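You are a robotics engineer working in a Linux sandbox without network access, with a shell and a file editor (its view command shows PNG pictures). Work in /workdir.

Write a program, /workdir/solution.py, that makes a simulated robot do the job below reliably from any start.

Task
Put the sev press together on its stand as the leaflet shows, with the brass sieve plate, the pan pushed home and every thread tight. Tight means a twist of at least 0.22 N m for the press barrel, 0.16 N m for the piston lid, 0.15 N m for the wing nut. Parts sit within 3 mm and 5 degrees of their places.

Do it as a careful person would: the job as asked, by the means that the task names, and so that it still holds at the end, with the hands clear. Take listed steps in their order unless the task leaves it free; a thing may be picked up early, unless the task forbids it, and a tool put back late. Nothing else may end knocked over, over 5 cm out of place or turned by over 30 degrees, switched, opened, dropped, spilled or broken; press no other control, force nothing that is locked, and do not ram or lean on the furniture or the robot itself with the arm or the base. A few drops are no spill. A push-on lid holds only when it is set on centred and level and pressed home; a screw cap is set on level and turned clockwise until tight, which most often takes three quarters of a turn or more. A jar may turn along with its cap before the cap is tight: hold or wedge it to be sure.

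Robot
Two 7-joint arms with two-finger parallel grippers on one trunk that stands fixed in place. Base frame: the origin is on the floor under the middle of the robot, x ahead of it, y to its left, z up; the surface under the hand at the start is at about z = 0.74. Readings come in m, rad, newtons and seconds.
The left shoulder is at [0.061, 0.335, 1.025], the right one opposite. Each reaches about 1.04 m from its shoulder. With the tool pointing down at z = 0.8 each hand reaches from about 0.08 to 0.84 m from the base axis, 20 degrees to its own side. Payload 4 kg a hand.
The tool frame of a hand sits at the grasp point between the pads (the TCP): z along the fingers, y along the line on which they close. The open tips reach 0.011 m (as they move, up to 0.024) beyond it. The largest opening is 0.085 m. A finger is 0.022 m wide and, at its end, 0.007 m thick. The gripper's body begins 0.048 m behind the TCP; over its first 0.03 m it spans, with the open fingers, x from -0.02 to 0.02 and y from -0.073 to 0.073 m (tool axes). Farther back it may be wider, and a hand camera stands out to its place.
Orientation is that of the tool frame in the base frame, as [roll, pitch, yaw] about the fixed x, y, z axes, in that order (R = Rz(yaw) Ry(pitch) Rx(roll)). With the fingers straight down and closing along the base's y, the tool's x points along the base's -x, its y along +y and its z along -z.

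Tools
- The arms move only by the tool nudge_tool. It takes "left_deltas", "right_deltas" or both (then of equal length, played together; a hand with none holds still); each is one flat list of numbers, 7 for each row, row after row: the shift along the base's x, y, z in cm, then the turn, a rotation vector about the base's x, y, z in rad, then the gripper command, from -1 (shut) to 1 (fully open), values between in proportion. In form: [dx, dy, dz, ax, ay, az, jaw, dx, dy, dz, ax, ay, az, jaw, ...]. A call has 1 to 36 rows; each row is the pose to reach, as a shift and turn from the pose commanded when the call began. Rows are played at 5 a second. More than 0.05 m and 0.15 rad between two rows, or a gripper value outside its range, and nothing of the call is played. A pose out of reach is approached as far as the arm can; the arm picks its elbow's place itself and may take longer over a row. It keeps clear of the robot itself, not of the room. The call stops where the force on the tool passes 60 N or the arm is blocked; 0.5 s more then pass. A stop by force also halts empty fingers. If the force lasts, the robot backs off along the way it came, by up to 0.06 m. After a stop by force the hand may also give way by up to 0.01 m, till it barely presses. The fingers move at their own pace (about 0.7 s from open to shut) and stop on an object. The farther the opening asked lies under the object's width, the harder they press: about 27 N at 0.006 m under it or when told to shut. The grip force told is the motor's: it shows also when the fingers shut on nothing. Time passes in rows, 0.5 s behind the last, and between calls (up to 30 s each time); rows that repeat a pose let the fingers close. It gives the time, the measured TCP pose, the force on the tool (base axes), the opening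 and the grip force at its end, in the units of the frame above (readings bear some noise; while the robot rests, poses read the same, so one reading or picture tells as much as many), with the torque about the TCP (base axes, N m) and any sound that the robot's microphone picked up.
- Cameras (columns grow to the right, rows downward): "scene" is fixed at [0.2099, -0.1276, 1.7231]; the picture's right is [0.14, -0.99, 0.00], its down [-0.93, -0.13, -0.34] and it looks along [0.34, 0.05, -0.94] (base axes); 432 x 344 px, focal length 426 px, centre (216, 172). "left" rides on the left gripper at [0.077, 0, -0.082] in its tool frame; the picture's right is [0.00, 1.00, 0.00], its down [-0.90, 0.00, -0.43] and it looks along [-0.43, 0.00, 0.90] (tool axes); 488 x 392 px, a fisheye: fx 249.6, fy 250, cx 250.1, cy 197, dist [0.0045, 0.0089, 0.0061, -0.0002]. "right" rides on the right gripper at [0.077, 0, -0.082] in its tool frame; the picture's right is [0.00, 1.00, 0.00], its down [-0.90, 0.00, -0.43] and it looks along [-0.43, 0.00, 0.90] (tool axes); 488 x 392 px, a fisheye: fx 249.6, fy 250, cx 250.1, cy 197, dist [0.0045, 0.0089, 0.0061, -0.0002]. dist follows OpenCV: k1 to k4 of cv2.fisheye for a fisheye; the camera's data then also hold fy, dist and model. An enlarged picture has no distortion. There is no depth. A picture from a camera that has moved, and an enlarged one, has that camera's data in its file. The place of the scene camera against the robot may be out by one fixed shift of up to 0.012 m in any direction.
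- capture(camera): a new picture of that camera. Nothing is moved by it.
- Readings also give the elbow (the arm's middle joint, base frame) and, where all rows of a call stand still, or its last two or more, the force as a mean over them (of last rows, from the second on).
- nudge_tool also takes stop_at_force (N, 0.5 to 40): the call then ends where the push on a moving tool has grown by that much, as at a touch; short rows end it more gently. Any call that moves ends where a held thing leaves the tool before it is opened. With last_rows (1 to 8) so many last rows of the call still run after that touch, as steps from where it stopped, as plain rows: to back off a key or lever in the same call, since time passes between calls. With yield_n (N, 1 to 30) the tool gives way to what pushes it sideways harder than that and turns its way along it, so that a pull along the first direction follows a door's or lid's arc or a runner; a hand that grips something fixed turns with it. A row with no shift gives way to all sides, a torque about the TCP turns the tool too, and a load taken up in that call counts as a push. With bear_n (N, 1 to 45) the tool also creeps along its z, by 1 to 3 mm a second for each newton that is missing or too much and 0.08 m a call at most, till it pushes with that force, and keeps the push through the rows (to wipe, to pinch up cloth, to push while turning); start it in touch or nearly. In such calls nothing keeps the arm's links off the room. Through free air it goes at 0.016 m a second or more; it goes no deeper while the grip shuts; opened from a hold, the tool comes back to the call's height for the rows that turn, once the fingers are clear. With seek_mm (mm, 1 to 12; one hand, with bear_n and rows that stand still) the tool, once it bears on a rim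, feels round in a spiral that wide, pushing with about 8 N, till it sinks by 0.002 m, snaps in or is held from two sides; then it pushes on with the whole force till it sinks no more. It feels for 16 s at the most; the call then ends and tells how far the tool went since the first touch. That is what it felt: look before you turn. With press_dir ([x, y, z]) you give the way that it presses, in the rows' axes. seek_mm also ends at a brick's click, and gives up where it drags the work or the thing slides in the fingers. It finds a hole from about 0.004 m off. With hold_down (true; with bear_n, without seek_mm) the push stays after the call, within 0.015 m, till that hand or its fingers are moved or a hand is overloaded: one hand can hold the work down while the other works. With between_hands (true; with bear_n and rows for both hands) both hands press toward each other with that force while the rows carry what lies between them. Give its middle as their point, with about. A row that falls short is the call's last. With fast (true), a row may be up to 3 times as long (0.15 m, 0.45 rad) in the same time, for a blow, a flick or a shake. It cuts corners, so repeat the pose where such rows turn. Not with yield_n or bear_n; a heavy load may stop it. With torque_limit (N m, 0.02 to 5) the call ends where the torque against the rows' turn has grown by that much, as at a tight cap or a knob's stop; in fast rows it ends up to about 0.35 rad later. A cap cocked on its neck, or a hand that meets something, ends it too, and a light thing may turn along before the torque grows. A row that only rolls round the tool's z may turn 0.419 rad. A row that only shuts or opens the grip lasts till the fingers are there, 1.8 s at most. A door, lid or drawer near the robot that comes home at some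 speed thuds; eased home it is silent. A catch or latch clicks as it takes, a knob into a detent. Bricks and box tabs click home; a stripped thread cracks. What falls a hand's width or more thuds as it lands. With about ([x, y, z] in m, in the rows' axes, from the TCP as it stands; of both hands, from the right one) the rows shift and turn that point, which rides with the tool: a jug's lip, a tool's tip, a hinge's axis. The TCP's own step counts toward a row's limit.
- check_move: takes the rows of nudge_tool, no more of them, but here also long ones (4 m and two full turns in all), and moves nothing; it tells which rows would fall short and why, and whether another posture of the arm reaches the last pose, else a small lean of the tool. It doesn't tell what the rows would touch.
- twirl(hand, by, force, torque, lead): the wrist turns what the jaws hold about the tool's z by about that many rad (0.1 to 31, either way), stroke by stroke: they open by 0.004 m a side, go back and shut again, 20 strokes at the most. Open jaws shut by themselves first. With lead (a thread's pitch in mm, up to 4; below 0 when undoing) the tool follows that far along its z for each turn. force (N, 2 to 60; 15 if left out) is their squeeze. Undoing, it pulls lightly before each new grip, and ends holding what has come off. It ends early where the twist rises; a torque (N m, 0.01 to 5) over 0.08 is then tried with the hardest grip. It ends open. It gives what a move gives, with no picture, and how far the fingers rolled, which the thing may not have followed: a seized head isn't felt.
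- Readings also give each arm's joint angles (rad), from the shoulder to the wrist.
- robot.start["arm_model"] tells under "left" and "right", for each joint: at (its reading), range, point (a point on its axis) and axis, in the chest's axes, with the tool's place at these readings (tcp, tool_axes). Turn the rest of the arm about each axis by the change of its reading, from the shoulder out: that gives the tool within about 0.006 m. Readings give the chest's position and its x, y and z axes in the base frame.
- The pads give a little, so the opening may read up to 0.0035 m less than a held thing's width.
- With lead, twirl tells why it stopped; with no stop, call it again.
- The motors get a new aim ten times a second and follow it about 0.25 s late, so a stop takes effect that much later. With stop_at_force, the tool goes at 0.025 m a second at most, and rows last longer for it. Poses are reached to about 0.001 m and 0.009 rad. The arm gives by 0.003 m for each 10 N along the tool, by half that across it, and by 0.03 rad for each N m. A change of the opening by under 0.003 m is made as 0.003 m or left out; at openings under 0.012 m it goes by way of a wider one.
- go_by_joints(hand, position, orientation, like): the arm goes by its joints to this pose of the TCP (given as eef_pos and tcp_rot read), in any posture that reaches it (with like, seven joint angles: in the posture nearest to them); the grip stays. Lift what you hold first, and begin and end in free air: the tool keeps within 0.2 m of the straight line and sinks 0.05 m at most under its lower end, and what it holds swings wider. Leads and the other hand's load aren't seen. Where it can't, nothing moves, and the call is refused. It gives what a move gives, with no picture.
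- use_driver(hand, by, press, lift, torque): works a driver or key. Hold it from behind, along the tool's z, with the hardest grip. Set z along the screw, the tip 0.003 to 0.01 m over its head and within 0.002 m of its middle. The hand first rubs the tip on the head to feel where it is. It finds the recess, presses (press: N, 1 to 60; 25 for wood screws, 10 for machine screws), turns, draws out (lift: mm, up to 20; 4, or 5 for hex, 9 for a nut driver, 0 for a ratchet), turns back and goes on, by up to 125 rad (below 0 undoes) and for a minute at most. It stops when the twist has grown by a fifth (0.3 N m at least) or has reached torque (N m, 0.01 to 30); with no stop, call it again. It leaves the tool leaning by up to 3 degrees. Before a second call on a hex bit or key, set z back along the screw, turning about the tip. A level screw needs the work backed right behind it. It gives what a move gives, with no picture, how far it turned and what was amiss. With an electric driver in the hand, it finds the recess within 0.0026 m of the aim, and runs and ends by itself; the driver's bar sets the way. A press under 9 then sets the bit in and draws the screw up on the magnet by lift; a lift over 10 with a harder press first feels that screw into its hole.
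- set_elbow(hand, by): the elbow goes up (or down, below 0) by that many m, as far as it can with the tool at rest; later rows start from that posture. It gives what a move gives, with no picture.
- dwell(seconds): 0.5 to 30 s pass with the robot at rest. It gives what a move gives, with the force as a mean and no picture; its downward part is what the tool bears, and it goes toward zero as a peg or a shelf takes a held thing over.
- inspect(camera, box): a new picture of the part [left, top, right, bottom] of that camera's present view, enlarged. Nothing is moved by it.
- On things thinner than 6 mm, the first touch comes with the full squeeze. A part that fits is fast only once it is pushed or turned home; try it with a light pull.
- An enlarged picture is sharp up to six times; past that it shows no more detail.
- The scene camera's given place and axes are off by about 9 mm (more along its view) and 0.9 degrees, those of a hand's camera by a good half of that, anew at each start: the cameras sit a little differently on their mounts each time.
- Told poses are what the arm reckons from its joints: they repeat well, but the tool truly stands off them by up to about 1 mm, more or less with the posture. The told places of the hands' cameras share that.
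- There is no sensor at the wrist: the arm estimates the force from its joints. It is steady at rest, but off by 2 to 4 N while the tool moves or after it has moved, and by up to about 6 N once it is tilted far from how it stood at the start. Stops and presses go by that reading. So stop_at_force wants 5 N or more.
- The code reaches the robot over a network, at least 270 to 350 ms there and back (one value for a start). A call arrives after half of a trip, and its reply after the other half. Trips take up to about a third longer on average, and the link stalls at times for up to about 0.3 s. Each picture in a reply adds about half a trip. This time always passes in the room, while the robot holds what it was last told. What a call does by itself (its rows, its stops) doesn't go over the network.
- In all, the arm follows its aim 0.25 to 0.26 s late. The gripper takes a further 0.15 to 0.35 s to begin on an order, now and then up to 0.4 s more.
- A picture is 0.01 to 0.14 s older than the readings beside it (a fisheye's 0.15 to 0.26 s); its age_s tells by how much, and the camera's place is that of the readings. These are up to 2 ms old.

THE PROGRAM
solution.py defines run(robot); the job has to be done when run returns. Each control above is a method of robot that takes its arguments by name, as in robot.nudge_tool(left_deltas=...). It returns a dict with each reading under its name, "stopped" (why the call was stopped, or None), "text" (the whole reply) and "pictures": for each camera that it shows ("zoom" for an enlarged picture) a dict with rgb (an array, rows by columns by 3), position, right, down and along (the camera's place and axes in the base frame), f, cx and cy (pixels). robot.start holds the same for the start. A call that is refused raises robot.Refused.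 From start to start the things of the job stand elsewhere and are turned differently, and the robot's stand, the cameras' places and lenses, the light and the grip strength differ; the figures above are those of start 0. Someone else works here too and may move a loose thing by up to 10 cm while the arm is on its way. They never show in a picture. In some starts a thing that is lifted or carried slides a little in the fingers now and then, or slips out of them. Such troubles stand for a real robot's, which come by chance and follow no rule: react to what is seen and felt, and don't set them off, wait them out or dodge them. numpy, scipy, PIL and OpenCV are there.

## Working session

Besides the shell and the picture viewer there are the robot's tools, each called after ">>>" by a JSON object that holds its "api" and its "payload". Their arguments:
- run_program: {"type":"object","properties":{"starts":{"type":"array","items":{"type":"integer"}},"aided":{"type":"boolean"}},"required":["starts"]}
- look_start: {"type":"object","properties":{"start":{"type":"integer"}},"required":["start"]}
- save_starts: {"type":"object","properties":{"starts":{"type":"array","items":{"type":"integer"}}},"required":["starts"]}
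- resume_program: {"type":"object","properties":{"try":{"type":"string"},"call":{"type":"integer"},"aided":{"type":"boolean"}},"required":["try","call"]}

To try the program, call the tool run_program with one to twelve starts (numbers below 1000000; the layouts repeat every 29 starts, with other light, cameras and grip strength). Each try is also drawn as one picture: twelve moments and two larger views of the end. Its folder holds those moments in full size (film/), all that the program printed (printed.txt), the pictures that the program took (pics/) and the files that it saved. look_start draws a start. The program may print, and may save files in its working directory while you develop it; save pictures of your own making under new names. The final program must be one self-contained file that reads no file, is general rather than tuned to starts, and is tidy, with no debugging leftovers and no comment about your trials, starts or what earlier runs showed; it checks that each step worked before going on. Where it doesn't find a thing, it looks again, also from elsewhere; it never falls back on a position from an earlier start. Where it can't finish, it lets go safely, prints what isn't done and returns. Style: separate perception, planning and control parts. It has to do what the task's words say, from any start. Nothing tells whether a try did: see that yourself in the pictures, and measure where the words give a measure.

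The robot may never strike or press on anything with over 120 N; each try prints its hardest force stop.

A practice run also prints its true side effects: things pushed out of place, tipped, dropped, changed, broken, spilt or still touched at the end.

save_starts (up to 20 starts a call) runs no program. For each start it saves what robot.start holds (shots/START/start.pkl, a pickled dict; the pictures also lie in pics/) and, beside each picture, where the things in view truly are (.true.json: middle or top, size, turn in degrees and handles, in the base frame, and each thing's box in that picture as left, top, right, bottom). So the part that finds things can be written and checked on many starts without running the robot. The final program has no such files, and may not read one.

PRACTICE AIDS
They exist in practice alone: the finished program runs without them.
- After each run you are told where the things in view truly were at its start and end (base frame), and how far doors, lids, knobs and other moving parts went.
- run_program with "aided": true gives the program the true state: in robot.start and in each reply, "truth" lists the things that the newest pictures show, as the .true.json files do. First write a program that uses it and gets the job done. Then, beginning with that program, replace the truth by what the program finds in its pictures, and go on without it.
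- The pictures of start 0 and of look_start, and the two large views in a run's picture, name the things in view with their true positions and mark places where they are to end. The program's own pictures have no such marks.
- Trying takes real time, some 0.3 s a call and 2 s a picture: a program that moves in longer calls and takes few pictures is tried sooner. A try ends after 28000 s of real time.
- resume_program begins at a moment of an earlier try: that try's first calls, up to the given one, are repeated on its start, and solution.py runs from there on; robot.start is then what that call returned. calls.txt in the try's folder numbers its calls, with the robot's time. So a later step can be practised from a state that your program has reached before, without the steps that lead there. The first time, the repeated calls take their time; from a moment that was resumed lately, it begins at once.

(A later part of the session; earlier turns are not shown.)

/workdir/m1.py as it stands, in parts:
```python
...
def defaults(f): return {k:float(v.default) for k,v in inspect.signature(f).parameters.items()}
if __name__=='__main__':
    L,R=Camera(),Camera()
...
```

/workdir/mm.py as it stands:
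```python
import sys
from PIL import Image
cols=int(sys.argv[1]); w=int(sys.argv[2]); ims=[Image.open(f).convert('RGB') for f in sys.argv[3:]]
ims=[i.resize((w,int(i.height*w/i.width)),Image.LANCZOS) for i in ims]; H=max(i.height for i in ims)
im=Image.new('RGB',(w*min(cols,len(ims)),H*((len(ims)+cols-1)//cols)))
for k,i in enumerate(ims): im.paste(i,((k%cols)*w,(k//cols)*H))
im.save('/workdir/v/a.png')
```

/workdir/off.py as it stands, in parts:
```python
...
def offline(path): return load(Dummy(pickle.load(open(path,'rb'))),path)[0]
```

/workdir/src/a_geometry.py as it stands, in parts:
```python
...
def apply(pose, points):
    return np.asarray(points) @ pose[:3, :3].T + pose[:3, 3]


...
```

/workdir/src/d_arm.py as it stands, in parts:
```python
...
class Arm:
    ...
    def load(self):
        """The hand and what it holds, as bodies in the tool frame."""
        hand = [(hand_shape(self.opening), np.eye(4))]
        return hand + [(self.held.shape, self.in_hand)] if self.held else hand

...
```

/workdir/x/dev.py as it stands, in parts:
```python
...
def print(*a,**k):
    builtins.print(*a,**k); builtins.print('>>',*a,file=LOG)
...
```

```bash
cd /workdir && cat runs/028_start0/log.txt
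```

```text
55 examine pan 0.47 at[666 235 771] tilt0 yaw175 err[0 1 0] T0,-95
59 examine cup 0.60 at[513 175 762] tilt0 yaw12 err[-1  0  0] T0,-169
63 examine sieve plate 0.65 at[603 124 760] tilt0 yaw7 err[0 0 1] T0,-95
67 examine slot plate 0.71 at[678 118 760] tilt0 yaw13 err[0 0 1] T0,-95
71 examine barrel 0.39 at[ 593 -174  776] tilt90 yaw-27 err[0 0 1] T90,136
78 examine crank 0.46 at[ 507 -415  759] tilt0 yaw-22 err[0 0 0] T0,-22
82 examine lid 0.43 at[ 672 -327  779] tilt90 yaw-140 err[0 0 0] T90,-161
86 examine wing nut 0.64 at[ 605 -317  758] tilt90 yaw-98 err[0 0 1] T90,-98
86 == stock cpu 82 clock 235.5
92 examine pan 0.54 at[666 235 771] tilt0 yaw175 err[0 1 0] T0,-95 d[-0.3 -0.1  0.4] 0.2deg
92 plan pan 0 left c0.5 lean 0>0 w3 o25
98 neighbour cup 0.78
98 neighbour sieve plate 1.14
98 neighbour slot plate 1.17
101 hover pan 0.86 at[666 234 771] tilt0 yaw175 err[0 0 0] T0,-95 d[-0.  -0.4  0. ] 0.2deg
103 grip 4.0mm 3.4mm [0.2 0.3 3.3]
106 in hand pan 1.21 at[508 -42 803] tilt0 yaw-174 err[ 0 -1  1] T0,-84 d[-0.1  0.1  0.3] 0.7deg
106 base stand 1.40 at[582 -35 778] tilt0 yaw-174 err[-1  0  1] T0,-85 d[-0.3  0.4 -0.1] 0.1deg
114 == pan on cpu 89 clock 311.1
118 examine pan 0.47 at[589 -35 770] tilt0 yaw-175 err[-1  0  1] T0,-85 d[-0.5  0.1 -0. ] 0.5deg
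123 MOVED catch pan [10.  1.  0.] yaw -85.00 -85.00 tilt 0 0
123 push True -0.0mm
130 examine pan 0.53 at[600 -33 769] tilt0 yaw-175 err[0 1 0] T0,-85 d[0.1 0.1 0.9] 0.0deg
130 misfit pan [-0.1 -0.1  0.9] 35.4mm
130 == pan cpu 97 clock 354.7
134 examine cup 0.50 at[514 175 762] tilt0 yaw11 err[0 0 0] T0,-169 d[ 0.2 -0.6  0.6] 0.3deg
134 plan cup 0 right c0.2 lean 0>0 w58 o80
137 neighbour sieve plate 1.16
139 hover cup 1.00 at[514 175 762] tilt0 yaw11 err[0 0 0] T0,-169 d[0.  0.1 0.2] 0.2deg
141 grip 58.0mm 58.1mm [0.8 0.4 0.4]
144 in hand cup 0.96 at[610 -32 838] tilt0 yaw95 err[0 0 0] T0,-85 d[-0.2  0.2  0.2] 0.4deg
144 base stand 1.35 at[582 -36 778] tilt0 yaw-174 err[-1 -1  1] T0,-85 d[-0.4 -0.4 -0.1] 0.2deg
146 descend 0.0mm [-1.6 -0.1  3.7]
148 == cup on cpu 105 clock 406.0
152 examine cup 0.44 at[609 -33 809] tilt0 yaw96 err[ 0 -1  1] T0,-85 d[ 0.1 -0.3  0.3] 0.4deg
152 misfit cup [ 0.7 -0.   0.3] 41.4mm
152 == cup cpu 106 clock 412.1
156 examine sieve plate 0.58 at[603 124 759] tilt0 yaw2 err[0 0 0] T0,-95 d[-0.1  0.  -0.8] 0.0deg
156 plan sieve plate 0 left c0.2 lean 0>0 w49 o71
160 neighbour slot plate 1.25
162 hover sieve plate 1.06 at[603 125 759] tilt0 yaw-113 err[0 1 0] T0,-95 d[-0.   0.9 -0.2] 0.0deg
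164 grip 49.3mm 49.4mm [0.1 1.5 3.2]
167 in hand sieve plate 1.01 at[609 -32 837] tilt1 yaw-129 err[-1  1 -1] T0,-112 d[-0.3  0.3 -0.1] 0.6deg
167 base cup 0.99 at[609 -32 809] tilt0 yaw96 err[0 0 1] T0,-85 d[0.  0.6 0. ] 0.1deg
169 descend -3.4mm [0.  1.7 3. ] stopped in row 17 (left hand): the force on the tool changed by as much as was asked; the 
170 MOVED brass sieve plate [  0.   0. -21.] yaw -112.00 -112.00 tilt 1 0
171 == sieve plate on cpu 107 clock 455.4
176 plate depth 0.3mm
177 == sieve plate cpu 107 clock 478.1
181 examine barrel 0.43 at[ 592 -174  775] tilt90 yaw153 err[-1  0  0] T90,136 d[-0.5 -0.4 -0.9] 179.8deg
181 plan barrel 1 right c0.3 lean 45>45 w50 o72
>> Trouble: the right arm fell short.
182 == trouble cpu 113 clock 493.8
183 MOVED press barrel [-40.  28.  -5.] yaw -27.00 147.00 tilt 90 82
183 MOVED piston lid [-17. -15.   0.] yaw -141.00 -141.00 tilt 90 90
185 examine barrel 0.19 at[ 570 -161  778] tilt90 yaw152 err[ 15 -14   8] T82,147 d[-22.2  13.6   2.8] 179.4deg
>> Looking for the barrel.
200 examine barrel 0.40 at[ 555 -147  770] tilt96 yaw147 err[0 0 0] T82,147
200 plan barrel 1 right c0.4 lean 49>35 w50 o72
>> Trouble: there is no clear way for the right arm.
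201 == trouble cpu 124 clock 515.1
206 examine barrel 0.40 at[ 555 -148  769] tilt97 yaw141 err[ 0 -1 -1] T82,147 d[-0.1 -0.9 -1.5] 178.4deg
206 plan barrel 1 right c0.3 lean 48>35 w50 o72
>> Trouble: there is no clear way for the right arm.
206 == trouble cpu 130 clock 556.8
211 examine barrel 0.40 at[ 555 -147  770] tilt82 yaw-34 err[0 0 0] T82,147 d[-0.1  0.5  0.1] 0.2deg
211 plan barrel 1 right c0.3 lean 47>35 w50 o72
>> Trouble: there is no clear way for the right arm.
211 == trouble cpu 136 clock 569.4
216 examine barrel 0.41 at[ 554 -148  770] tilt82 yaw-40 err[-1 -1  0] T82,147 d[-0.2 -0.5 -0.2] 0.3deg
216 plan barrel 1 right c0.3 lean 47>35 w50 o72
>> Trouble: the right arm fell short.
218 == trouble cpu 141 clock 593.5
219 MOVED press barrel [ 7.  3. -1.] yaw 146.00 138.00 tilt 82 83
224 examine barrel 0.42 at[ 562 -144  769] tilt84 yaw-44 err[0 0 0] T83,138 d[ 7.2  3.1 -1.1] 8.5deg
224 plan barrel 1 left c0.4 lean 41>45 w50 o72
230 hover barrel 0.91 at[ 562 -144  769] tilt84 yaw-42 err[0 0 0] T83,138 d[0.8 0.7 0.1] 0.0deg
232 grip 49.7mm 50.0mm [ 1.2 -1.2  1.8]
236 in hand barrel 0.98 at[400  -1 803] tilt1 yaw0 err[ 0 -1  1] T0,-176 d[0. 0. 0.] 0.7deg
237 set down [0.4 0.4 0.2]
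244 examine barrel 0.43 at[401   1 778] tilt0 yaw-7 err[0 0 1] T0,-176 d[0.3 0.8 0.3] 0.0deg
244 plan barrel 0 left c0.1 lean 0>0 w50 o72
249 hover barrel 0.98 at[401   1 777] tilt0 yaw45 err[0 0 0] T0,-176 d[-0.  -0.1 -0.1] 0.1deg
251 grip 50.0mm 50.0mm [0.3 0.7 1.1]
254 in hand barrel 0.66 at[609 -32 870] tilt0 yaw51 err[0 1 0] T0,-170 d[-0.1  0.2 -0. ] 0.3deg
254 base cup 0.65 at[610 -32 809] tilt0 yaw96 err[1 0 1] T0,-85 d[0.2 0.7 0. ] 0.2deg
256 descend -0.3mm [-0.4  2.1  3.6]
258 == barrel on cpu 154 clock 697.1
262 examine barrel 0.41 at[609 -32 851] tilt0 yaw56 err[0 0 1] T0,-170 d[-0.5 -0.4  0.5] 0.4deg
266 twirl 6.28 False 4
267 twirl 6.28 False 4
268 twirl 6.28 False 4
269 twirl 0.19 True the twist at the wrist rose to the torque asked for 2
274 examine barrel 0.42 at[610 -32 844] tilt0 yaw96 err[0 1 0] T0,-176 d[ 0.6  0.2 -0.3] 0.1deg
274 misfit barrel [ 0.1 -0.6 -0.3] 60.9mm
274 == barrel cpu 156 clock 832.7
279 examine lid 0.49 at[ 652 -343  780] tilt90 yaw-140 err[-1  0  1] T90,-141 d[-20.1 -16.8  -0.8] 0.1deg
279 plan lid 1 right c0.5 lean 45>45 w59 o81
283 neighbour wing nut 0.71
286 hover lid 1.13 at[ 653 -343  780] tilt90 yaw40 err[0 0 1] T90,-141 d[0.3 0.1 0. ] 0.2deg
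288 grip 58.3mm 59.4mm [ 0.9 -0.3  1.3]
292 in hand lid 1.14 at[400   2 804] tilt1 yaw0 err[ 0  1 -1] T1,-141 d[-0.   0.7  0. ] 0.8deg
293 set down [-0.4 -0.5  0.1]
302 examine lid 0.35 at[399  -1 779] tilt0 yaw19 err[ 0 -1 -1] T0,-141 d[-0.2 -0.1 -0.4] 0.0deg
302 plan lid 0 right c0.3 lean 0>0 w59 o81
307 hover lid 1.11 at[399   0 780] tilt0 yaw132 err[0 0 0] T0,-141 d[-0.1  0.2 -0. ] 0.0deg
309 grip 58.7mm 59.4mm [ 0.7  0.8 -0.1]
312 in hand lid 1.13 at[610 -33 934] tilt0 yaw126 err[0 0 0] T0,-147 d[-0.   0.2  0. ] 0.2deg
312 base barrel 0.51 at[609 -33 844] tilt0 yaw96 err[-1  0  0] T0,-176 d[-0.5 -0.5  0.1] 0.1deg
314 descend -0.0mm [ 0.5  1.7 -0.1] stopped in row 27 (right hand): the force on the tool changed by as much as was asked; the
316 == lid on cpu 170 clock 945.6
320 examine lid 0.34 at[610 -33 910] tilt0 yaw119 err[0 0 0] T0,-148 d[ 0.8 -0.   0. ] 0.2deg
324 twirl 6.28 False 3
325 twirl 6.28 False 3
326 twirl 6.28 False 3
327 twirl 0.14 True the twist at the wrist rose to the torque asked for 2
333 examine lid 0.37 at[610 -33 904] tilt0 yaw109 err[0 0 0] T0,-155 d[ 0.  -0.5 -0.3] 0.1deg
333 misfit lid [-0.5  0.1 -0.3] 73.7mm
333 == lid cpu 172 clock 1080.8
337 square at[610 -33 864] tilt0 yaw115
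341 examine crank 0.41 at[ 507 -416  759] tilt0 yaw-22 err[ 0 -1  0] T0,-22 d[ 0.  -0.4  0.1] 0.4deg
341 plan crank 0 right c0.4 lean 0>0 w20 o42
345 neighbour wing nut 0.43
349 examine wing nut 0.56 at[ 605 -315  757] tilt90 yaw-97 err[0 0 0] T90,-98 d[ 0.2  2.2 -1. ] 17.8deg
351 hover crank 1.24 at[ 508 -415  759] tilt0 yaw-22 err[1 0 0] T0,-22 d[ 0.7  0.5 -0.1] 0.1deg
353 grip 20.2mm 19.6mm [-0.2  0.7  0.4]
>> Trouble: the right arm was stopped: stopped in row 4 (right hand): the held thing left the tool; the commanded pose is now the measured one.
355 == trouble cpu 184 clock 1130.0
360 square at[610 -33 864] tilt0 yaw-164
362 examine crank 30.0mm at[ 508 -414  882] tilt0 yaw-22 err[  6 -16 123] T0,-3 d[-0. -0.  0.] 0.3deg
>> Looking for the crank.
377 examine crank 0.47 at[ 501 -398  759] tilt0 yaw-2 err[-1  0  0] T0,-3
377 plan crank 0 right c0.4 lean 0>0 w20 o42
380 neighbour wing nut 1.23
382 hover crank 1.32 at[ 501 -397  759] tilt0 yaw-2 err[-1  1  0] T0,-3 d[-0.2  0.5  0. ] 0.0deg
384 grip 20.2mm 19.6mm [1.4 0.9 0.9]
387 in hand crank 1.19 at[639 -24 971] tilt0 yaw16 err[-1  0  0] T0,15 d[ 0.7  0.3 -0. ] 0.4deg
387 base lid 1.51 at[610 -32 904] tilt0 yaw-164 err[0 1 0] T0,-155 d[ 0.3  0.7 -0. ] 0.0deg
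389 descend 8.2mm [-0.2  0.9  1.2] stopped in row 27 (right hand): the force on the tool changed by as much as was asked; the
390 seek 8.1mm 8, -0.201]
right_elbow: [0.3391, -0.19, 1.3071]
right joints allow a turn about the tool's z of: [3.142, -3.491]
the right tool went since the first touch: [0.0006, -0.0007, -0.0001]
chest position: [-0.0, -0.0002, 1.0247]
chest axes: [[1.0, 0.0, 0.0001], [0.0, 1.0, 0.0001], [-0.0001, -0.0001, 1.0]]
392 in hand crank 1.22 at[637 -20 965] tilt0 yaw17 err[0 0 0] T1,17 d[-0.   0.1  0. ] 0.4deg
392 base lid 1.30 at[610 -32 904] tilt0 yaw-164 err[0 0 0] T0,-156 d[-0.3  0.8 -0. ] 0.0deg
394 descend 8.0mm [-0.6  0.4  0.8] stopped in row 28 (right hand): the force on the tool changed by as much as was asked; the
395 seek 8.3mm 7, -0.223]
right_elbow: [0.337, -0.1919, 1.3101]
right joints allow a turn about the tool's z of: [3.142, -3.665]
the right tool went since the first touch: [0.0003, 0.0002, -0.0001]
chest position: [-0.0, -0.0002, 1.0247]
chest axes: [[1.0, 0.0, 0.0001], [0.0, 1.0, 0.0001], [-0.0001, -0.0001, 1.0]]
397 in hand crank 1.24 at[637 -20 965] tilt0 yaw17 err[0 0 0] T1,17 d[-0.1  0.   0.1] 0.3deg
397 base lid 1.27 at[609 -32 904] tilt0 yaw-164 err[-1  0  0] T0,-156 d[-0.4  0.9  0. ] 0.0deg
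399 descend 8.4mm [0.6 0.7 0.8] stopped in row 27 (right hand): the force on the tool changed by as much as was asked; the
400 seek 0.9mm he right tool went since the first touch: [-0.0005, 0.0002, -0.0075]
chest position: [0.0001, -0.0001, 1.0247]
chest axes: [[1.0, 0.0, 0.0], [0.0, 1.0, 0.0], [0.0, 0.0, 1.0]]
stopped in row 2 (right hand): it sank and bears again, or is held from two sides; the commanded pose is now the measured one
402 == crank on cpu 192 clock 1290.8
406 examine crank 0.43 at[639 -19 940] tilt5 yaw23 err[0 0 1] T5,22 d[ 0.4  2.5 -2.2] 6.9deg
>> Trouble: the crank does not sit on its seat.
406 == trouble cpu 193 clock 1296.8
411 square at[610 -33 864] tilt0 yaw-161
415 examine crank 0.42 at[639 -19 940] tilt5 yaw23 err[0 0 1] T5,22 d[ 0.2  0.1 -0.2] 0.1deg
415 plan crank 0 right c0.3 lean 10>15 w20 o42
420 hover crank 1.48 at[639 -19 940] tilt5 yaw23 err[0 0 1] T5,22 d[0.5 0.1 0. ] 0.1deg
422 grip 20.2mm 19.6mm [ 0.1  0.8 -0.1]
425 in hand crank 1.36 at[638 -24 971] tilt0 yaw19 err[0 0 1] T1,19 d[-0.2  0.   0.3] 0.5deg
425 base lid 1.87 at[609 -33 904] tilt0 yaw-161 err[-1  0  0] T0,-157 d[-0.5 -0.1 -0. ] 0.0deg
427 descend 1.2mm [0.9 0.1 1.9] stopped in row 33 (right hand): the force on the tool changed by as much as was asked; the
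429 == crank on cpu 194 clock 1342.8
433 examine crank 0.43 at[639 -20 939] tilt6 yaw23 err[0 0 0] T5,23 d[ 0.2  3.1 -2.8] 7.1deg
>> Trouble: the crank does not sit on its seat.
433 == trouble cpu 195 clock 1348.9
438 square at[610 -33 864] tilt0 yaw-74
442 examine crank 0.43 at[639 -20 940] tilt5 yaw23 err[0 0 1] T5,23 d[-0.  -0.1  0.1] 0.2deg
442 plan crank 0 right c0.3 lean 10>15 w20 o42
447 hover crank 1.48 at[639 -21 940] tilt5 yaw23 err[ 0 -1  1] T5,23 d[ 0.5 -0.5  0.1] 0.2deg
449 grip 20.2mm 19.6mm [-0.3  3.5  1.4]
452 in hand crank 1.35 at[639 -24 971] tilt1 yaw16 err[0 0 1] T2,17 d[-0.2  0.2  0.2] 0.6deg
452 base lid 1.69 at[610 -34 904] tilt0 yaw-74 err[ 0 -1  0] T0,-157 d[ 0.  -0.9  0. ] 0.0deg
454 descend 8.6mm [ 0.2 -0.2  1.1] stopped in row 28 (right hand): the force on the tool changed by as much as was asked; the
455 seek 6.9mm  0.969, -0.148]
right_elbow: [0.2639, -0.1871, 1.3641]
right joints allow a turn about the tool's z of: [3.491, -3.84]
the right tool went since the first touch: [-0.0001, -0.0005, -0.0018]
chest position: [-0.0, -0.0001, 1.0247]
chest axes: [[1.0, 0.0, 0.0001], [0.0, 1.0, 0.0], [-0.0001, 0.0, 1.0]]
457 in hand crank 1.40 at[639 -26 965] tilt0 yaw17 err[0 1 1] T1,17 d[0.1 0.2 0.4] 0.5deg
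457 base lid 1.11 at[610 -34 904] tilt0 yaw-74 err[0 0 0] T0,-157 d[ 0.1 -1.6 -0. ] 0.0deg
459 descend 9.0mm [1.3 1.  1.3] stopped in row 27 (right hand): the force on the tool changed by as much as was asked; the
460 seek 8.8mm .068, 0.963, -0.176]
right_elbow: [0.2629, -0.1881, 1.365]
right joints allow a turn about the tool's z of: [3.491, -3.84]
the right tool went since the first touch: [0.0, -0.0001, -0.0003]
chest position: [-0.0, -0.0001, 1.0247]
chest axes: [[1.0, 0.0, 0.0002], [0.0, 1.0, 0.0], [-0.0002, 0.0, 1.0]]
462 in hand crank 1.41 at[639 -28 964] tilt0 yaw17 err[0 0 1] T1,17 d[ 0.  -0.1  0.3] 0.5deg
462 base lid 0.90 at[610 -33 904] tilt0 yaw-74 err[0 1 0] T0,-158 d[ 0.2 -0.7 -0. ] 0.0deg
464 descend 2.8mm [-0.2 -0.1  0.6] stopped in row 34 (right hand): the force on the tool changed by as much as was asked; the
465 seek 1.9mm , -0.103]
right_elbow: [0.2661, -0.1949, 1.3661]
right joints allow a turn about the tool's z of: [3.491, -3.84]
the right tool went since the first touch: [-0.0001, -0.0029, -0.0005]
chest position: [-0.0, 0.0001, 1.0247]
chest axes: [[1.0, 0.0, 0.0001], [0.0, 1.0, -0.0002], [-0.0001, 0.0002, 1.0]]
467 == crank on cpu 196 clock 1469.8
471 examine crank 0.44 at[639 -21 939] tilt5 yaw24 err[-1  1  0] T5,24 d[ 0.3  4.1 -3.9] 6.8deg
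>> Trouble: the crank does not sit on its seat.
471 == trouble cpu 196 clock 1476.0
476 square at[610 -33 864] tilt0 yaw-65
480 examine crank 0.43 at[640 -22 940] tilt5 yaw24 err[0 0 1] T5,24 d[ 0.3 -0.2  0.1] 0.1deg
480 plan crank 0 right c0.3 lean 10>15 w20 o42
485 hover crank 1.45 at[640 -22 940] tilt5 yaw24 err[0 0 1] T5,24 d[ 0.1 -0.1  0. ] 0.1deg
487 grip 20.2mm 19.6mm [-0.3  0.6  1.4]
490 in hand crank 1.38 at[638 -20 971] tilt1 yaw25 err[0 0 1] T0,25 d[ 0.1 -0.1  0.4] 0.6deg
490 base lid 2.01 at[611 -34 904] tilt0 yaw-65 err[1 0 0] T0,-156 d[ 0.7 -0.7 -0. ] 0.0deg
492 descend 0.8mm [-0.1 -0.6  1.3] stopped in row 34 (right hand): the force on the tool changed by as much as was asked; the
494 == crank on cpu 197 clock 1522.0
498 examine crank 0.43 at[639 -20 939] tilt5 yaw24 err[0 0 0] T5,24 d[ 0.5  0.1 -2.5] 5.2deg
>> Trouble: the crank does not sit on its seat.
498 == trouble cpu 198 clock 1528.2
503 square at[610 -33 864] tilt0 yaw10
507 examine crank 0.41 at[639 -21 940] tilt5 yaw24 err[ 0 -1  1] T5,24 d[ 0.4 -0.6  0.9] 0.3deg
507 plan crank 0 right c0.3 lean 10>15 w20 o42
512 hover crank 1.43 at[639 -21 940] tilt5 yaw24 err[ 0 -1  1] T5,24 d[ 0.1  0.2 -0. ] 0.3deg
514 grip 20.2mm 19.6mm [-0.8  0.7  0.5]
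517 in hand crank 1.36 at[640 -27 971] tilt1 yaw10 err[0 0 1] T0,10 d[0.5 0.2 0.4] 0.8deg
517 base lid 1.80 at[610 -32 904] tilt0 yaw10 err[0 1 0] T0,-157 d[0.4 0.4 0. ] 0.0deg
519 descend 9.3mm [0.3 0.2 1.3] stopped in row 25 (right hand): the force on the tool changed by as much as was asked; the
520 seek 9.2mm 075, 1.007, -0.302]
right_elbow: [0.2629, -0.1751, 1.359]
right joints allow a turn about the tool's z of: [3.316, -3.84]
the right tool went since the first touch: [0.0006, -0.001, 0.0]
chest position: [-0.0001, -0.0001, 1.0247]
chest axes: [[1.0, 0.0, 0.0002], [0.0, 1.0, 0.0], [-0.0002, 0.0, 1.0]]
522 in hand crank 1.32 at[639 -26 965] tilt0 yaw11 err[0 0 2] T1,11 d[0.  0.  0.5] 0.1deg
522 base lid 1.64 at[610 -34 904] tilt0 yaw10 err[0 0 0] T0,-157 d[ 0.5 -0.9 -0. ] 0.0deg
524 descend 9.5mm [0.5 0.9 1.7] stopped in row 27 (right hand): the force on the tool changed by as much as was asked; the
525 seek 9.5mm 0.977, -0.29]
right_elbow: [0.2611, -0.1809, 1.3632]
right joints allow a turn about the tool's z of: [3.316, -3.84]
the right tool went since the first touch: [0.0002, -0.0004, -0.0001]
chest position: [-0.0001, -0.0001, 1.0247]
chest axes: [[1.0, 0.0, 0.0002], [0.0, 1.0, 0.0], [-0.0002, 0.0, 1.0]]
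527 in hand crank 1.32 at[639 -28 964] tilt0 yaw11 err[0 0 2] T1,11 d[0.  0.1 0.2] 0.1deg
527 base lid 1.57 at[610 -34 904] tilt0 yaw10 err[0 0 0] T0,-157 d[ 0.6 -0.9 -0. ] 0.0deg
529 descend 9.4mm [0.  0.4 1.4] stopped in row 25 (right hand): the force on the tool changed by as much as was asked; the
530 seek 9.5mm 52, 0.997, -0.251]
right_elbow: [0.2659, -0.183, 1.361]
right joints allow a turn about the tool's z of: [3.316, -3.84]
the right tool went since the first touch: [0.0003, -0.0002, -0.0001]
chest position: [-0.0, -0.0001, 1.0247]
chest axes: [[1.0, 0.0, 0.0002], [0.0, 1.0, 0.0], [-0.0002, 0.0, 1.0]]
532 in hand crank 1.37 at[639 -29 964] tilt1 yaw13 err[0 0 2] T1,13 d[ 0.  -0.   0.1] 0.1deg
532 base lid 0.77 at[610 -34 904] tilt0 yaw10 err[0 0 0] T0,-157 d[ 0.5 -0.9 -0. ] 0.0deg
534 descend 9.8mm [1.1 0.  0.8] stopped in row 25 (right hand): the force on the tool changed by as much as was asked; the
535 seek 9.8mm , 1.0, -0.333]
right_elbow: [0.2659, -0.1809, 1.3599]
right joints allow a turn about the tool's z of: [3.316, -3.84]
the right tool went since the first touch: [0.001, -0.0004, -0.0002]
chest position: [-0.0001, -0.0001, 1.0247]
chest axes: [[1.0, 0.0, 0.0002], [0.0, 1.0, 0.0], [-0.0002, 0.0, 1.0]]
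>> Trouble: the crank does not go onto its seat.
536 == trouble cpu 199 clock 1669.1
542 in hand crank 1.39 at[400   0 784] tilt0 yaw129 err[0 0 1] T1,129 d[-0.  -0.1 -0.8] 0.0deg
543 set down [ 0.2 -0.2  1. ]
>> missing ['crank', 'wing nut']
```

```bash
cd /workdir && sed -n '178,226p' runs/028_start0/calls.txt; ls runs/028_start0/pics | head -20; ls runs/028_start0/pics | wc -l; ls runs/028_start0/film; du -sh runs; df -h /workdir | tail -1
```

```text
178 479.6 s nudge_tool
179 479.9 s inspect
180 484.4 s nudge_tool
181 484.8 s inspect
182 493.8 s nudge_tool
183 495.8 s nudge_tool
184 500.1 s nudge_tool
185 500.4 s inspect
186 505.2 s nudge_tool
187 506.8 s set_elbow
188 507.2 s capture
189 510.6 s nudge_tool
190 511.0 s capture
191 515.1 s nudge_tool
192 519.9 s nudge_tool
193 520.2 s capture
194 523.0 s nudge_tool
195 523.3 s capture
196 528.4 s nudge_tool
197 528.8 s inspect
198 535.3 s nudge_tool
199 537.2 s nudge_tool
200 537.6 s inspect
201 547.1 s nudge_tool
202 549.4 s nudge_tool
203 552.5 s nudge_tool
204 552.9 s inspect
205 556.8 s nudge_tool
206 557.2 s inspect
207 563.4 s nudge_tool
208 564.8 s nudge_tool
209 565.2 s inspect
210 569.4 s nudge_tool
211 569.7 s inspect
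212 576.1 s nudge_tool
213 577.4 s nudge_tool
214 577.7 s inspect
215 581.5 s nudge_tool
216 581.8 s inspect
217 590.0 s nudge_tool
218 593.5 s nudge_tool
219 595.7 s nudge_tool
220 600.4 s nudge_tool
221 602.0 s nudge_tool
222 602.4 s inspect
223 606.4 s nudge_tool
224 606.8 s inspect
225 614.6 s nudge_tool
226 620.3 s nudge_tool
000_left.json
000_left.png
000_right.json
000_right.png
000_scene.json
000_scene.png
006_left.json
006_left.png
009_left.json
009_left.png
013_right.json
013_right.png
015_right.json
015_right.png
018_zoom.json
018_zoom.png
020_zoom.json
020_zoom.png
023_zoom.json
023_zoom.png
334
00_0s.png
01_50s.png
02_90s.png
03_182s.png
04_264s.png
05_366s.png
06_520s.png
07_744s.png
08_1017s.png
09_1259s.png
10_1485s.png
11_1698s.png
1.2G	runs
/dev/vda        252G  2.9G   79G   4% /
```

```bash
cd /workdir && cat off.py lib.py; cat runs/028_start9/log.txt
```

```text
from lib import *
exec(open('/workdir/x/dev.py').read())
class Dummy:
    def __init__(s,st): s.start=st['start']; s.r=dict(st['arms'][0]['reply']); s.r.update({k:v for k,v in st['arms'][1]['reply'].items() if k.startswith('right')})
    def dwell(s,**k): return s.r
def offline(path): return load(Dummy(pickle.load(open(path,'rb'))),path)[0]
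import pickle,glob,sys,time
exec(''.join(open(p).read() for p in sorted(glob.glob('/workdir/src/*.py'))))
def dbg(*a,**k): pass
from PIL import Image
def overlay(view,items,sc=1.5,text=None):
    im=cv2.resize(view.raw,None,fx=sc,fy=sc,interpolation=cv2.INTER_CUBIC)
    for k,(shape,pose) in enumerate(items):
        e=shape.seen_from(apply(inverse(pose),view.eye))
        e=e.take(view.sees(apply(pose,e.points),items[:k]+items[k+1:]))
        for u,o,c in zip((view.project(apply(pose,e.points))+0.5)*sc-0.5,e.outline,e.contour):
            cv2.circle(im,(int(u[0]*16),int(u[1]*16)),12,(255,0,255) if o else (0,200,255) if c else (255,60,0),-1,cv2.LINE_AA,4)
    if text: cv2.putText(im,text,(3,14),0,0.45,(255,255,255),3);cv2.putText(im,text,(3,14),0,0.45,(0,0,0),1)
    return im
def mont(ims,cols=3,name='/workdir/v/a.png'):
    W=max(i.shape[1] for i in ims);H=max(i.shape[0] for i in ims);cols=min(cols,len(ims))
    im=Image.new('RGB',(W*cols,H*((len(ims)+cols-1)//cols)))
    for k,i in enumerate(ims): im.paste(Image.fromarray(i),((k%cols)*W,(k//cols)*H))
    im.save(name)
def data(s): return pickle.load(open(f'/workdir/data/{s}.pkl','rb'))
STARTS=sorted(int(f.split('/')[-1][:-4]) for f in glob.glob('/workdir/data/[0-9]*.pkl'))
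def mk(e,cams): return View(e['pic'],cams[e['side']],e['opening'])
def cams_for(d):
    cams={s:Camera() for s in('left','right')}
    for s in cams: cams[s].balance([e for e in d['views'] if e['tag']=='survey' and e['side']==s][0]['pic']['rgb'])
    for e in d['views']: cams[e['side']].compare(e['pic'],e['tool'])
    return cams
def shares(v):
    im=np.zeros(v.rgb.shape,np.float32)
    for m,c in ((BRASS,(1,1,0)),(GREEN,(0,1,0)),(RED,(1,0,0)),(WOOD,(.2,.2,.9)),(STEEL,(.3,.3,.3))): im+=v.share(m)[...,None]*np.float32(c)
    return (np.clip(im,0,1)*255).astype(np.uint8)
NAMES={'stand':'press stand','large board':'cup and plate board','small board':'barrel board','leaflet':'press leaflet','pan':'catch pan','cup':'lugged cup','sieve plate':'brass sieve plate','slot plate':'steel slot plate','barrel':'press barrel','lid':'piston lid','crank':'crank','wing nut':'wing nut'}
def calibrated(s):
    d=data(s); cams=cams_for(d); cal=pickle.load(open('/workdir/data/cal.pkl','rb'))[s]
    for k in cams: cams[k].offset=cal[0][k]
    return d,cams,cal[1]
53 examine pan 0.43 at[704 163 770] tilt0 yaw174 err[-1  0 -1] T0,-96
57 examine cup 0.59 at[559 144 762] tilt0 yaw73 err[-1  0  0] T0,73
61 examine sieve plate 0.59 at[640  54 759] tilt0 yaw7 err[0 0 0] T0,-96
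65 examine slot plate 0.67 at[714  46 759] tilt0 yaw26 err[0 0 0] T0,-96
69 examine barrel 0.16 at[545 136 771] tilt90 yaw-60 err[-159  391   -4] T90,130
74 examine barrel 0.48 at[ 704 -254  775] tilt90 yaw-43 err[0 1 0] T90,130
78 examine crank 0.50 at[ 522 -285  758] tilt0 yaw-108 err[ 0  1 -1] T0,-108
82 examine lid 0.51 at[ 769 -387  779] tilt90 yaw129 err[0 0 0] T90,50
88 examine wing nut 0.56 at[ 740 -393  766] tilt24 yaw155 err[85 90 19] T90,169
88 == stock cpu 87 clock 247.7
95 MOVED press stand [-31.  -2.   0.] yaw -84.00 -84.00 tilt 0 0
95 drag [-36.   0.   0.] [-31.4  -2.1   1. ] [ 8.8  1.4 -0.2]
101 examine stand 0.49 at[ 651 -107  778] tilt0 yaw-174 err[-1  0  1] T0,-84 d[-0.1  0.   0.5] 0.6deg
106 examine pan 0.57 at[704 162 771] tilt0 yaw174 err[-1 -1  0] T0,-96 d[-0.2 -0.3  0.8] 0.2deg
106 plan pan 0 left c0.7 lean 0>0 w3 o25
110 neighbour cup 1.12
110 neighbour sieve plate 1.33
110 neighbour slot plate 1.15
112 hover pan 0.92 at[705 162 771] tilt0 yaw174 err[ 0 -1  0] T0,-96 d[ 0.4 -0.7 -0.2] 0.2deg
114 grip 4.0mm 3.4mm [-0.3  0.9  0.2]
117 in hand pan 1.18 at[ 578 -114  799] tilt1 yaw-174 err[0 0 0] T0,-84 d[ 0.   0.8 -0.5] 0.6deg
117 base stand 1.11 at[ 653 -107  776] tilt0 yaw-174 err[ 1  0 -1] T0,-84 d[1.9 0.4 0.5] 0.2deg
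125 == pan on cpu 94 clock 351.4
129 examine pan 0.47 at[ 659 -107  769] tilt0 yaw-174 err[ 0 -1  0] T0,-84 d[-0.4  0.6  0.1] 0.3deg
134 MOVED catch pan [10.  1.  0.] yaw -84.00 -84.00 tilt 0 0
134 push True -0.1mm
141 examine pan 0.50 at[ 669 -105  769] tilt0 yaw-174 err[0 0 0] T0,-84 d[0.  0.4 3.2] 0.3deg
141 misfit pan [-0.1 -0.4  3.2] 0.12
>> Trouble: the pan is not home.
141 == trouble cpu 103 clock 396.2
147 examine pan 0.51 at[ 669 -105  768] tilt0 yaw-174 err[ 0  0 -1] T0,-84 d[-0.3  0.3 -0.6] 0.1deg
151 push True -0.3mm
157 examine pan 0.48 at[ 669 -105  769] tilt0 yaw-174 err[0 0 0] T0,-84 d[-0.2  0.5  3.2] 0.2deg
157 misfit pan [ 0.1 -0.6  3.2] 0.16
>> Trouble: the pan is not home.
157 == trouble cpu 112 clock 441.3
162 examine pan 0.46 at[ 669 -105  768] tilt0 yaw-174 err[ 0  0 -1] T0,-84 d[-0.   0.6 -0.8] 0.1deg
166 push True -0.1mm
173 examine pan 0.53 at[ 669 -105  768] tilt0 yaw-175 err[ 0  0 -1] T0,-84 d[-0.   0.8  2.7] 0.4deg
173 misfit pan [-0.1 -0.8  2.7] 0.18
>> Trouble: the pan is not home.
173 == trouble cpu 121 clock 485.0
178 examine pan 0.56 at[ 669 -105  769] tilt0 yaw-174 err[0 0 0] T0,-84 d[-0.2  0.1  0.1] 0.3deg
182 push True -0.1mm
188 examine pan 0.53 at[ 669 -105  769] tilt0 yaw-174 err[0 0 0] T0,-84 d[-0.2  0.8  2.9] 0.3deg
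188 misfit pan [ 0.1 -0.9  2.9] 0.18
>> Trouble: the pan is not home.
188 == trouble cpu 131 clock 527.4
193 examine pan 0.54 at[ 669 -105  769] tilt0 yaw-174 err[0 0 0] T0,-84 d[ 0.1 -0.2  0.1] 0.0deg
197 push True 0.2mm
203 examine pan 0.52 at[ 674 -104  769] tilt0 yaw6 err[5 1 0] T0,-84 d[5.3 1.6 3.6] 179.8deg
203 misfit pan [-2.1 -1.1  3.6] 0.17
>> Trouble: the pan is not home.
203 == trouble cpu 140 clock 570.4
210 examine pan 0.52 at[ 672 -105  769] tilt0 yaw6 err[3 0 0] T0,-84 d[-2.  -0.9 -0.7] 0.3deg
214 push True -0.0mm
220 examine pan 0.50 at[ 669 -105  769] tilt0 yaw-174 err[0 0 0] T0,-84 d[-0.2  0.4  2.9] 0.2deg
220 misfit pan [ 0.1 -0.4  2.9] 0.14
>> Trouble: the pan is not home.
220 == trouble cpu 150 clock 619.4
>> missing ['pan', 'cup', 'sieve plate', 'barrel', 'lid', 'crank', 'wing nut']
```

```bash
cd /workdir && python - <<'E'
import pickle
for n in (182,201,218):
    st=pickle.load(open(f'runs/028_start0/{n}.pkl','rb'))
    print(n,st['active']); print(st['arms'][1]['reply']['text']); print()
E
```

```text
182 1
clock: 493.8
left_eef_pos: [0.4199, 0.3792, 1.0599]
left_tcp_rot: [-3.141, -0.002, 0.005]
left_contact_force: [0.8, 1.8, 1.0]
left_ft_torque: [-0.42, 0.16, 0.15]
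left_opening: 0.0655
left_grasp_force: 0.0
left_joint angles: [0.094, 0.133, 0.272, 1.676, -0.037, 1.337, 0.18]
left_elbow: [0.118, 0.3302, 1.4419]
right_eef_pos: [0.5775, -0.2119, 0.8237]
right_tcp_rot: [-3.124, 0.8, -2.023]
right_contact_force: [-0.1, -2.5, 19.6]
right_ft_torque: [-0.09, -0.13, -0.09]
right_opening: 0.0
right_grasp_force: 17.3
right_joint angles: [-0.213, 0.775, -0.033, 1.944, -1.41, 0.747, -0.592]
right_elbow: [0.346, -0.3977, 1.3261]
right joints allow a turn about the tool's z of: [2.443, -5.934]
chest position: [-0.0004, -0.0, 1.0246]
chest axes: [[1.0, 0.0, 0.0004], [0.0, 1.0, -0.0001], [-0.0004, 0.0001, 1.0]]

201 1
clock: 515.1
left_eef_pos: [0.4203, 0.379, 1.0597]
left_tcp_rot: [-3.141, -0.002, 0.003]
left_contact_force: [-1.1, 2.2, 1.3]
left_ft_torque: [-0.47, -0.14, -0.02]
left_opening: 0.0655
left_grasp_force: 0.0
left_joint angles: [0.094, 0.133, 0.272, 1.676, -0.037, 1.337, 0.178]
left_elbow: [0.118, 0.33, 1.4418]
right_eef_pos: [0.4206, -0.3804, 1.0603]
right_tcp_rot: [3.14, 0.007, -0.002]
right_contact_force: [0.7, 1.0, 0.0]
right_ft_torque: [0.04, 0.11, -0.14]
right_opening: 0.0
right_grasp_force: 18.6
right_joint angles: [-0.037, 0.14, 0.12, 1.662, -0.014, 1.347, 0.157]
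right_elbow: [0.119, -0.3381, 1.4408]
right joints allow a turn about the tool's z of: [3.316, -2.967]
chest position: [-0.0, -0.0, 1.0246]
chest axes: [[1.0, -0.0001, 0.0], [0.0001, 1.0, 0.0], [0.0, 0.0, 1.0]]

218 1
clock: 593.5
left_eef_pos: [0.4189, 0.3797, 1.0606]
left_tcp_rot: [3.14, -0.007, -0.001]
left_contact_force: [0.6, 1.5, 0.6]
left_ft_torque: [-0.46, 0.23, -0.02]
left_opening: 0.0655
left_grasp_force: 0.0
left_joint angles: [0.019, 0.129, 0.187, 1.676, -0.026, 1.335, 0.173]
left_elbow: [0.1153, 0.3342, 1.4419]
right_eef_pos: [0.5328, -0.1821, 0.8225]
right_tcp_rot: [-3.107, 0.848, -2.166]
right_contact_force: [-5.4, -4.2, 36.3]
right_ft_torque: [0.02, -0.13, -0.1]
right_opening: 0.0
right_grasp_force: 17.1
right_joint angles: [-0.442, 0.803, -0.449, 2.222, -2.075, 0.49, 0.042]
right_elbow: [0.3292, -0.464, 1.3191]
right joints allow a turn about the tool's z of: [4.189, -3.316]
chest position: [-0.0007, 0.0, 1.0248]
chest axes: [[1.0, 0.0, 0.0007], [0.0, 1.0, -0.0001], [-0.0007, 0.0001, 1.0]]
```

```bash
cd /workdir && R=runs/028_start0; python mm.py 3 520 $R/v181_examine0.jpg $R/v181_examine1.jpg $R/v185_examine0.jpg $R/v200_examine0.jpg $R/film/06_520s.png runs/028_start9/v88_examine1.jpg
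```

```text
(no output)
```

View /workdir/v/a.png

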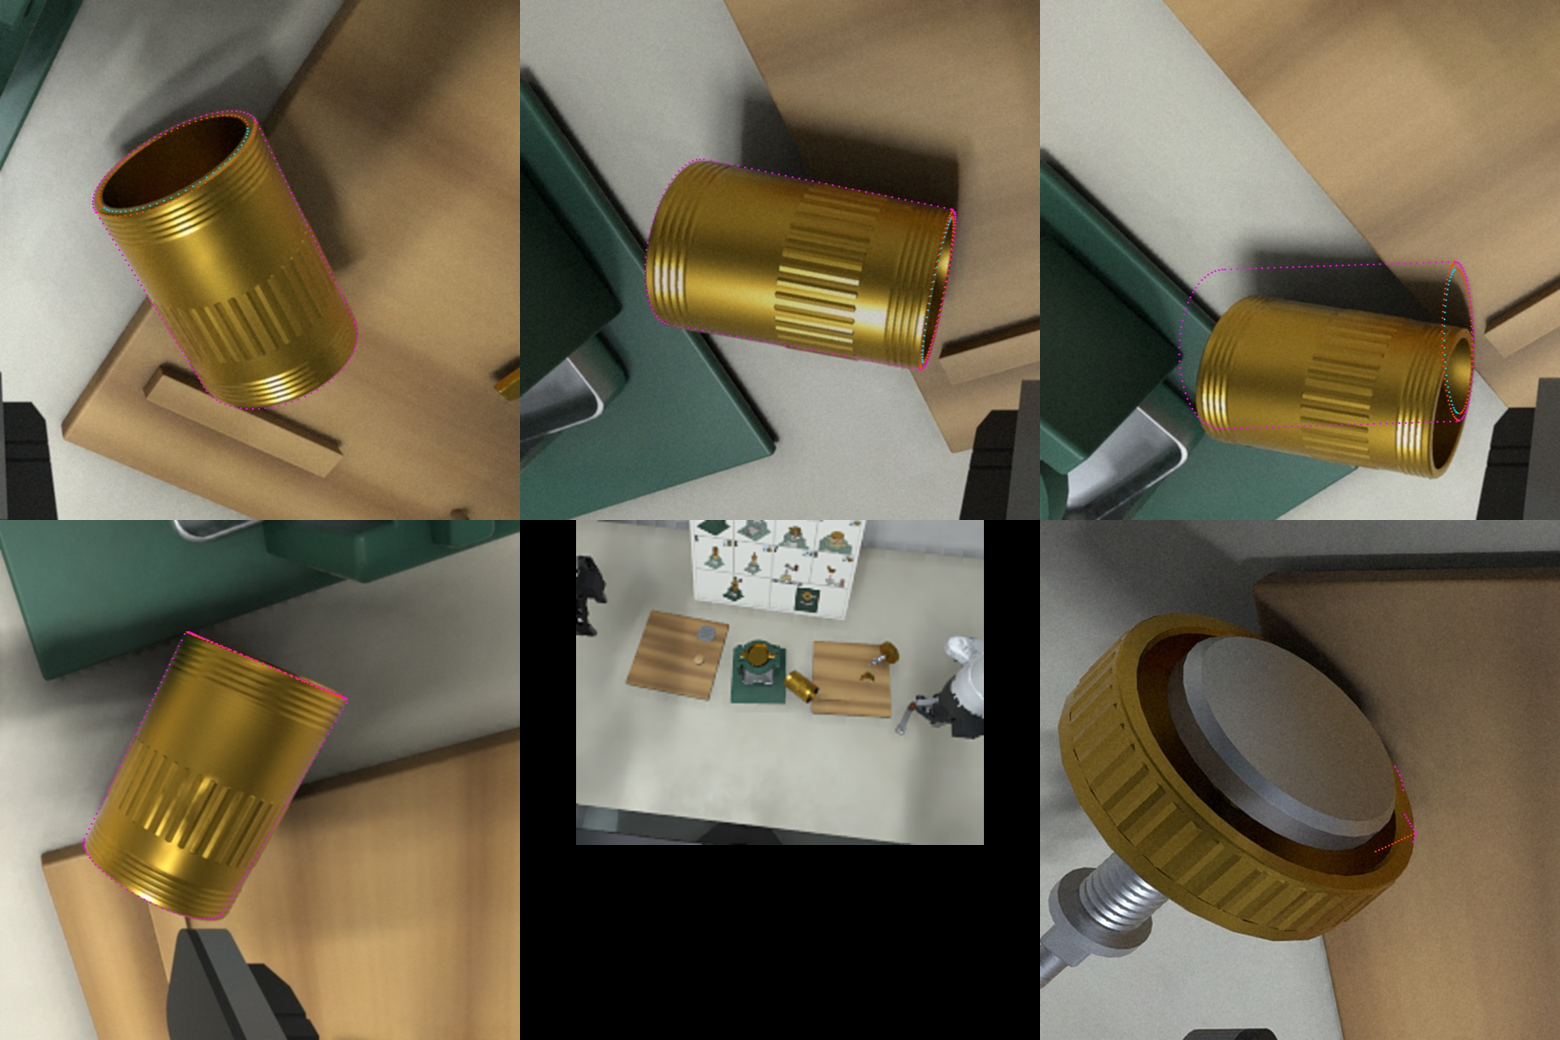

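```bash
cd /workdir && R=runs/028_start0; python mm.py 4 400 $R/v337_square0.jpg $R/v337_square1.jpg $R/v360_square0.jpg $R/v360_square1.jpg $R/v387_inhand0.jpg $R/v392_base0.jpg $R/v406_examine0.jpg $R/v406_examine1.jpg; python -c "
from PIL import Image
print(Image.open('$R/pics/018_zoom.png').size)"; ls $R/pics | grep -E '^3[3-6]' | tr '\n' ' '
```

```text
(488, 488)
332_zoom.json 332_zoom.png 338_zoom.json 338_zoom.png 346_zoom.json 346_zoom.png 349_zoom.json 349_zoom.png 352_right.json 352_right.png 354_zoom.json 354_zoom.png 359_zoom.json 359_zoom.png 365_zoom.json 365_zoom.png 367_zoom.json 367_zoom.png 
```

View /workdir/v/a.png

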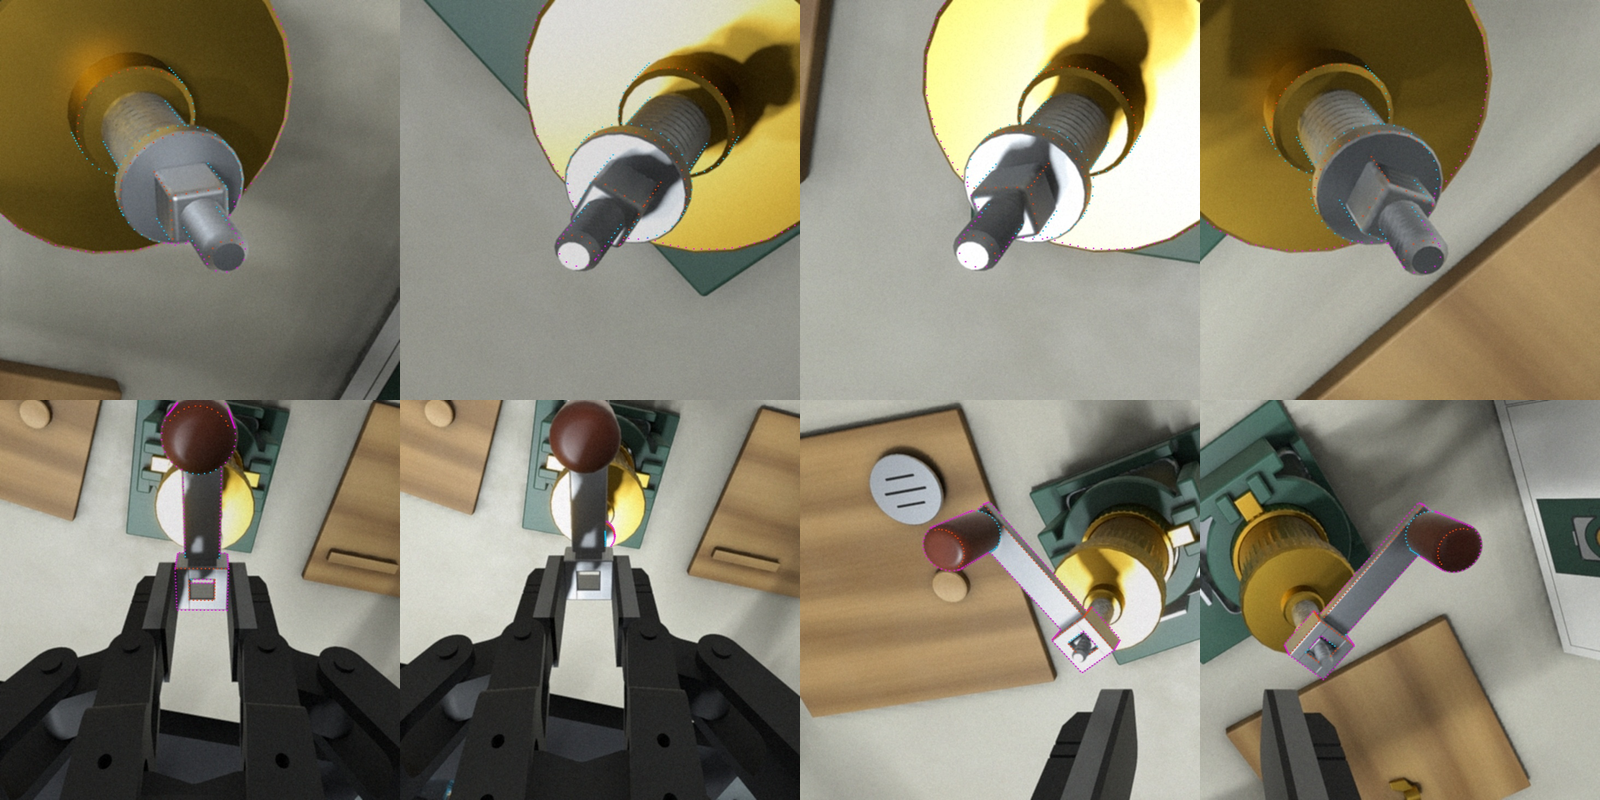

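```bash
cd /workdir && cat > t7.py <<'E'
from off import *
import json
R='/workdir/runs/028_start0'
def pic(f):
    d=json.load(open(f.replace('.png','.json'))); d=d.get('camera',d); d={k:(np.array(v) if isinstance(v,list) else v) for k,v in d.items()}; d['rgb']=np.array(Image.open(f).convert('RGB')); return d
if __name__=='__main__':
    job=offline(R+'/333.pkl'); lid=job.things['lid']
    top=apply(lid.pose,0.063*Z)
    for f in sorted(glob.glob(R+'/pics/*_zoom.png')):
        p=pic(f); d=np.linalg.norm(p['position']-top)
        if abs(d-.16)<.01 and p['f']>900: print(f[-12:],round(d,3),p['f'],p['position'])
    print(open(f.replace('.png','.json')).read())
E
python t7.py
```

```text
Traceback (most recent call last):
  File "/workdir/t7.py", line 7, in <module>
    job=offline(R+'/333.pkl'); lid=job.things['lid']
  File "/workdir/off.py", line 6, in offline
    def offline(path): return load(Dummy(pickle.load(open(path,'rb'))),path)[0]
                              ~~~~^^^^^^^^^^^^^^^^^^^^^^^^^^^^^^^^^^^^^^^^^^
  File "<string>", line 33, in load
  File "<string>", line 9, in __init__
AttributeError: 'Dummy' object has no attribute 'Refused'
```

```bash
cd /workdir && sed -i 's/^class Dummy:/class Dummy:\n    Refused=KeyError/' off.py && python t7.py
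```

```text
385_zoom.png 0.16 1323.8 [0.5447 0.0138 1.065 ]
387_zoom.png 0.16 1295.1 [ 0.6854 -0.0051  1.0653]
409_zoom.png 0.159 1296.8 [ 0.6821 -0.0662  1.0643]
411_zoom.png 0.16 1338.6 [0.6178 0.0479 1.0643]
462_zoom.png 0.16 1338.6 [0.5958 0.0471 1.0645]
464_zoom.png 0.16 1293.3 [ 0.6832 -0.0662  1.0646]
490_zoom.png 0.16 1323.8 [0.596  0.0459 1.0659]
492_zoom.png 0.158 1291.6 [ 0.6831 -0.066   1.0634]
529_zoom.png 0.16 1338.6 [0.595  0.0467 1.0653]
532_zoom.png 0.159 1272.6 [ 0.6836 -0.0661  1.064 ]
557_zoom.png 0.16 1296.8 [ 0.6558 -0.0977  1.0657]
559_zoom.png 0.16 1323.8 [0.657  0.0336 1.0648]
{"position": [0.3884, 0.0147, 0.8897], "right": [0.7787, 0.6275, 0.0047], "down": [0.6141, -0.7636, 0.1995], "along": [0.1287, -0.1524, -0.9799], "f": 394.8, "cx": 261.3, "cy": 249.5, "age_s": 0.237}
```

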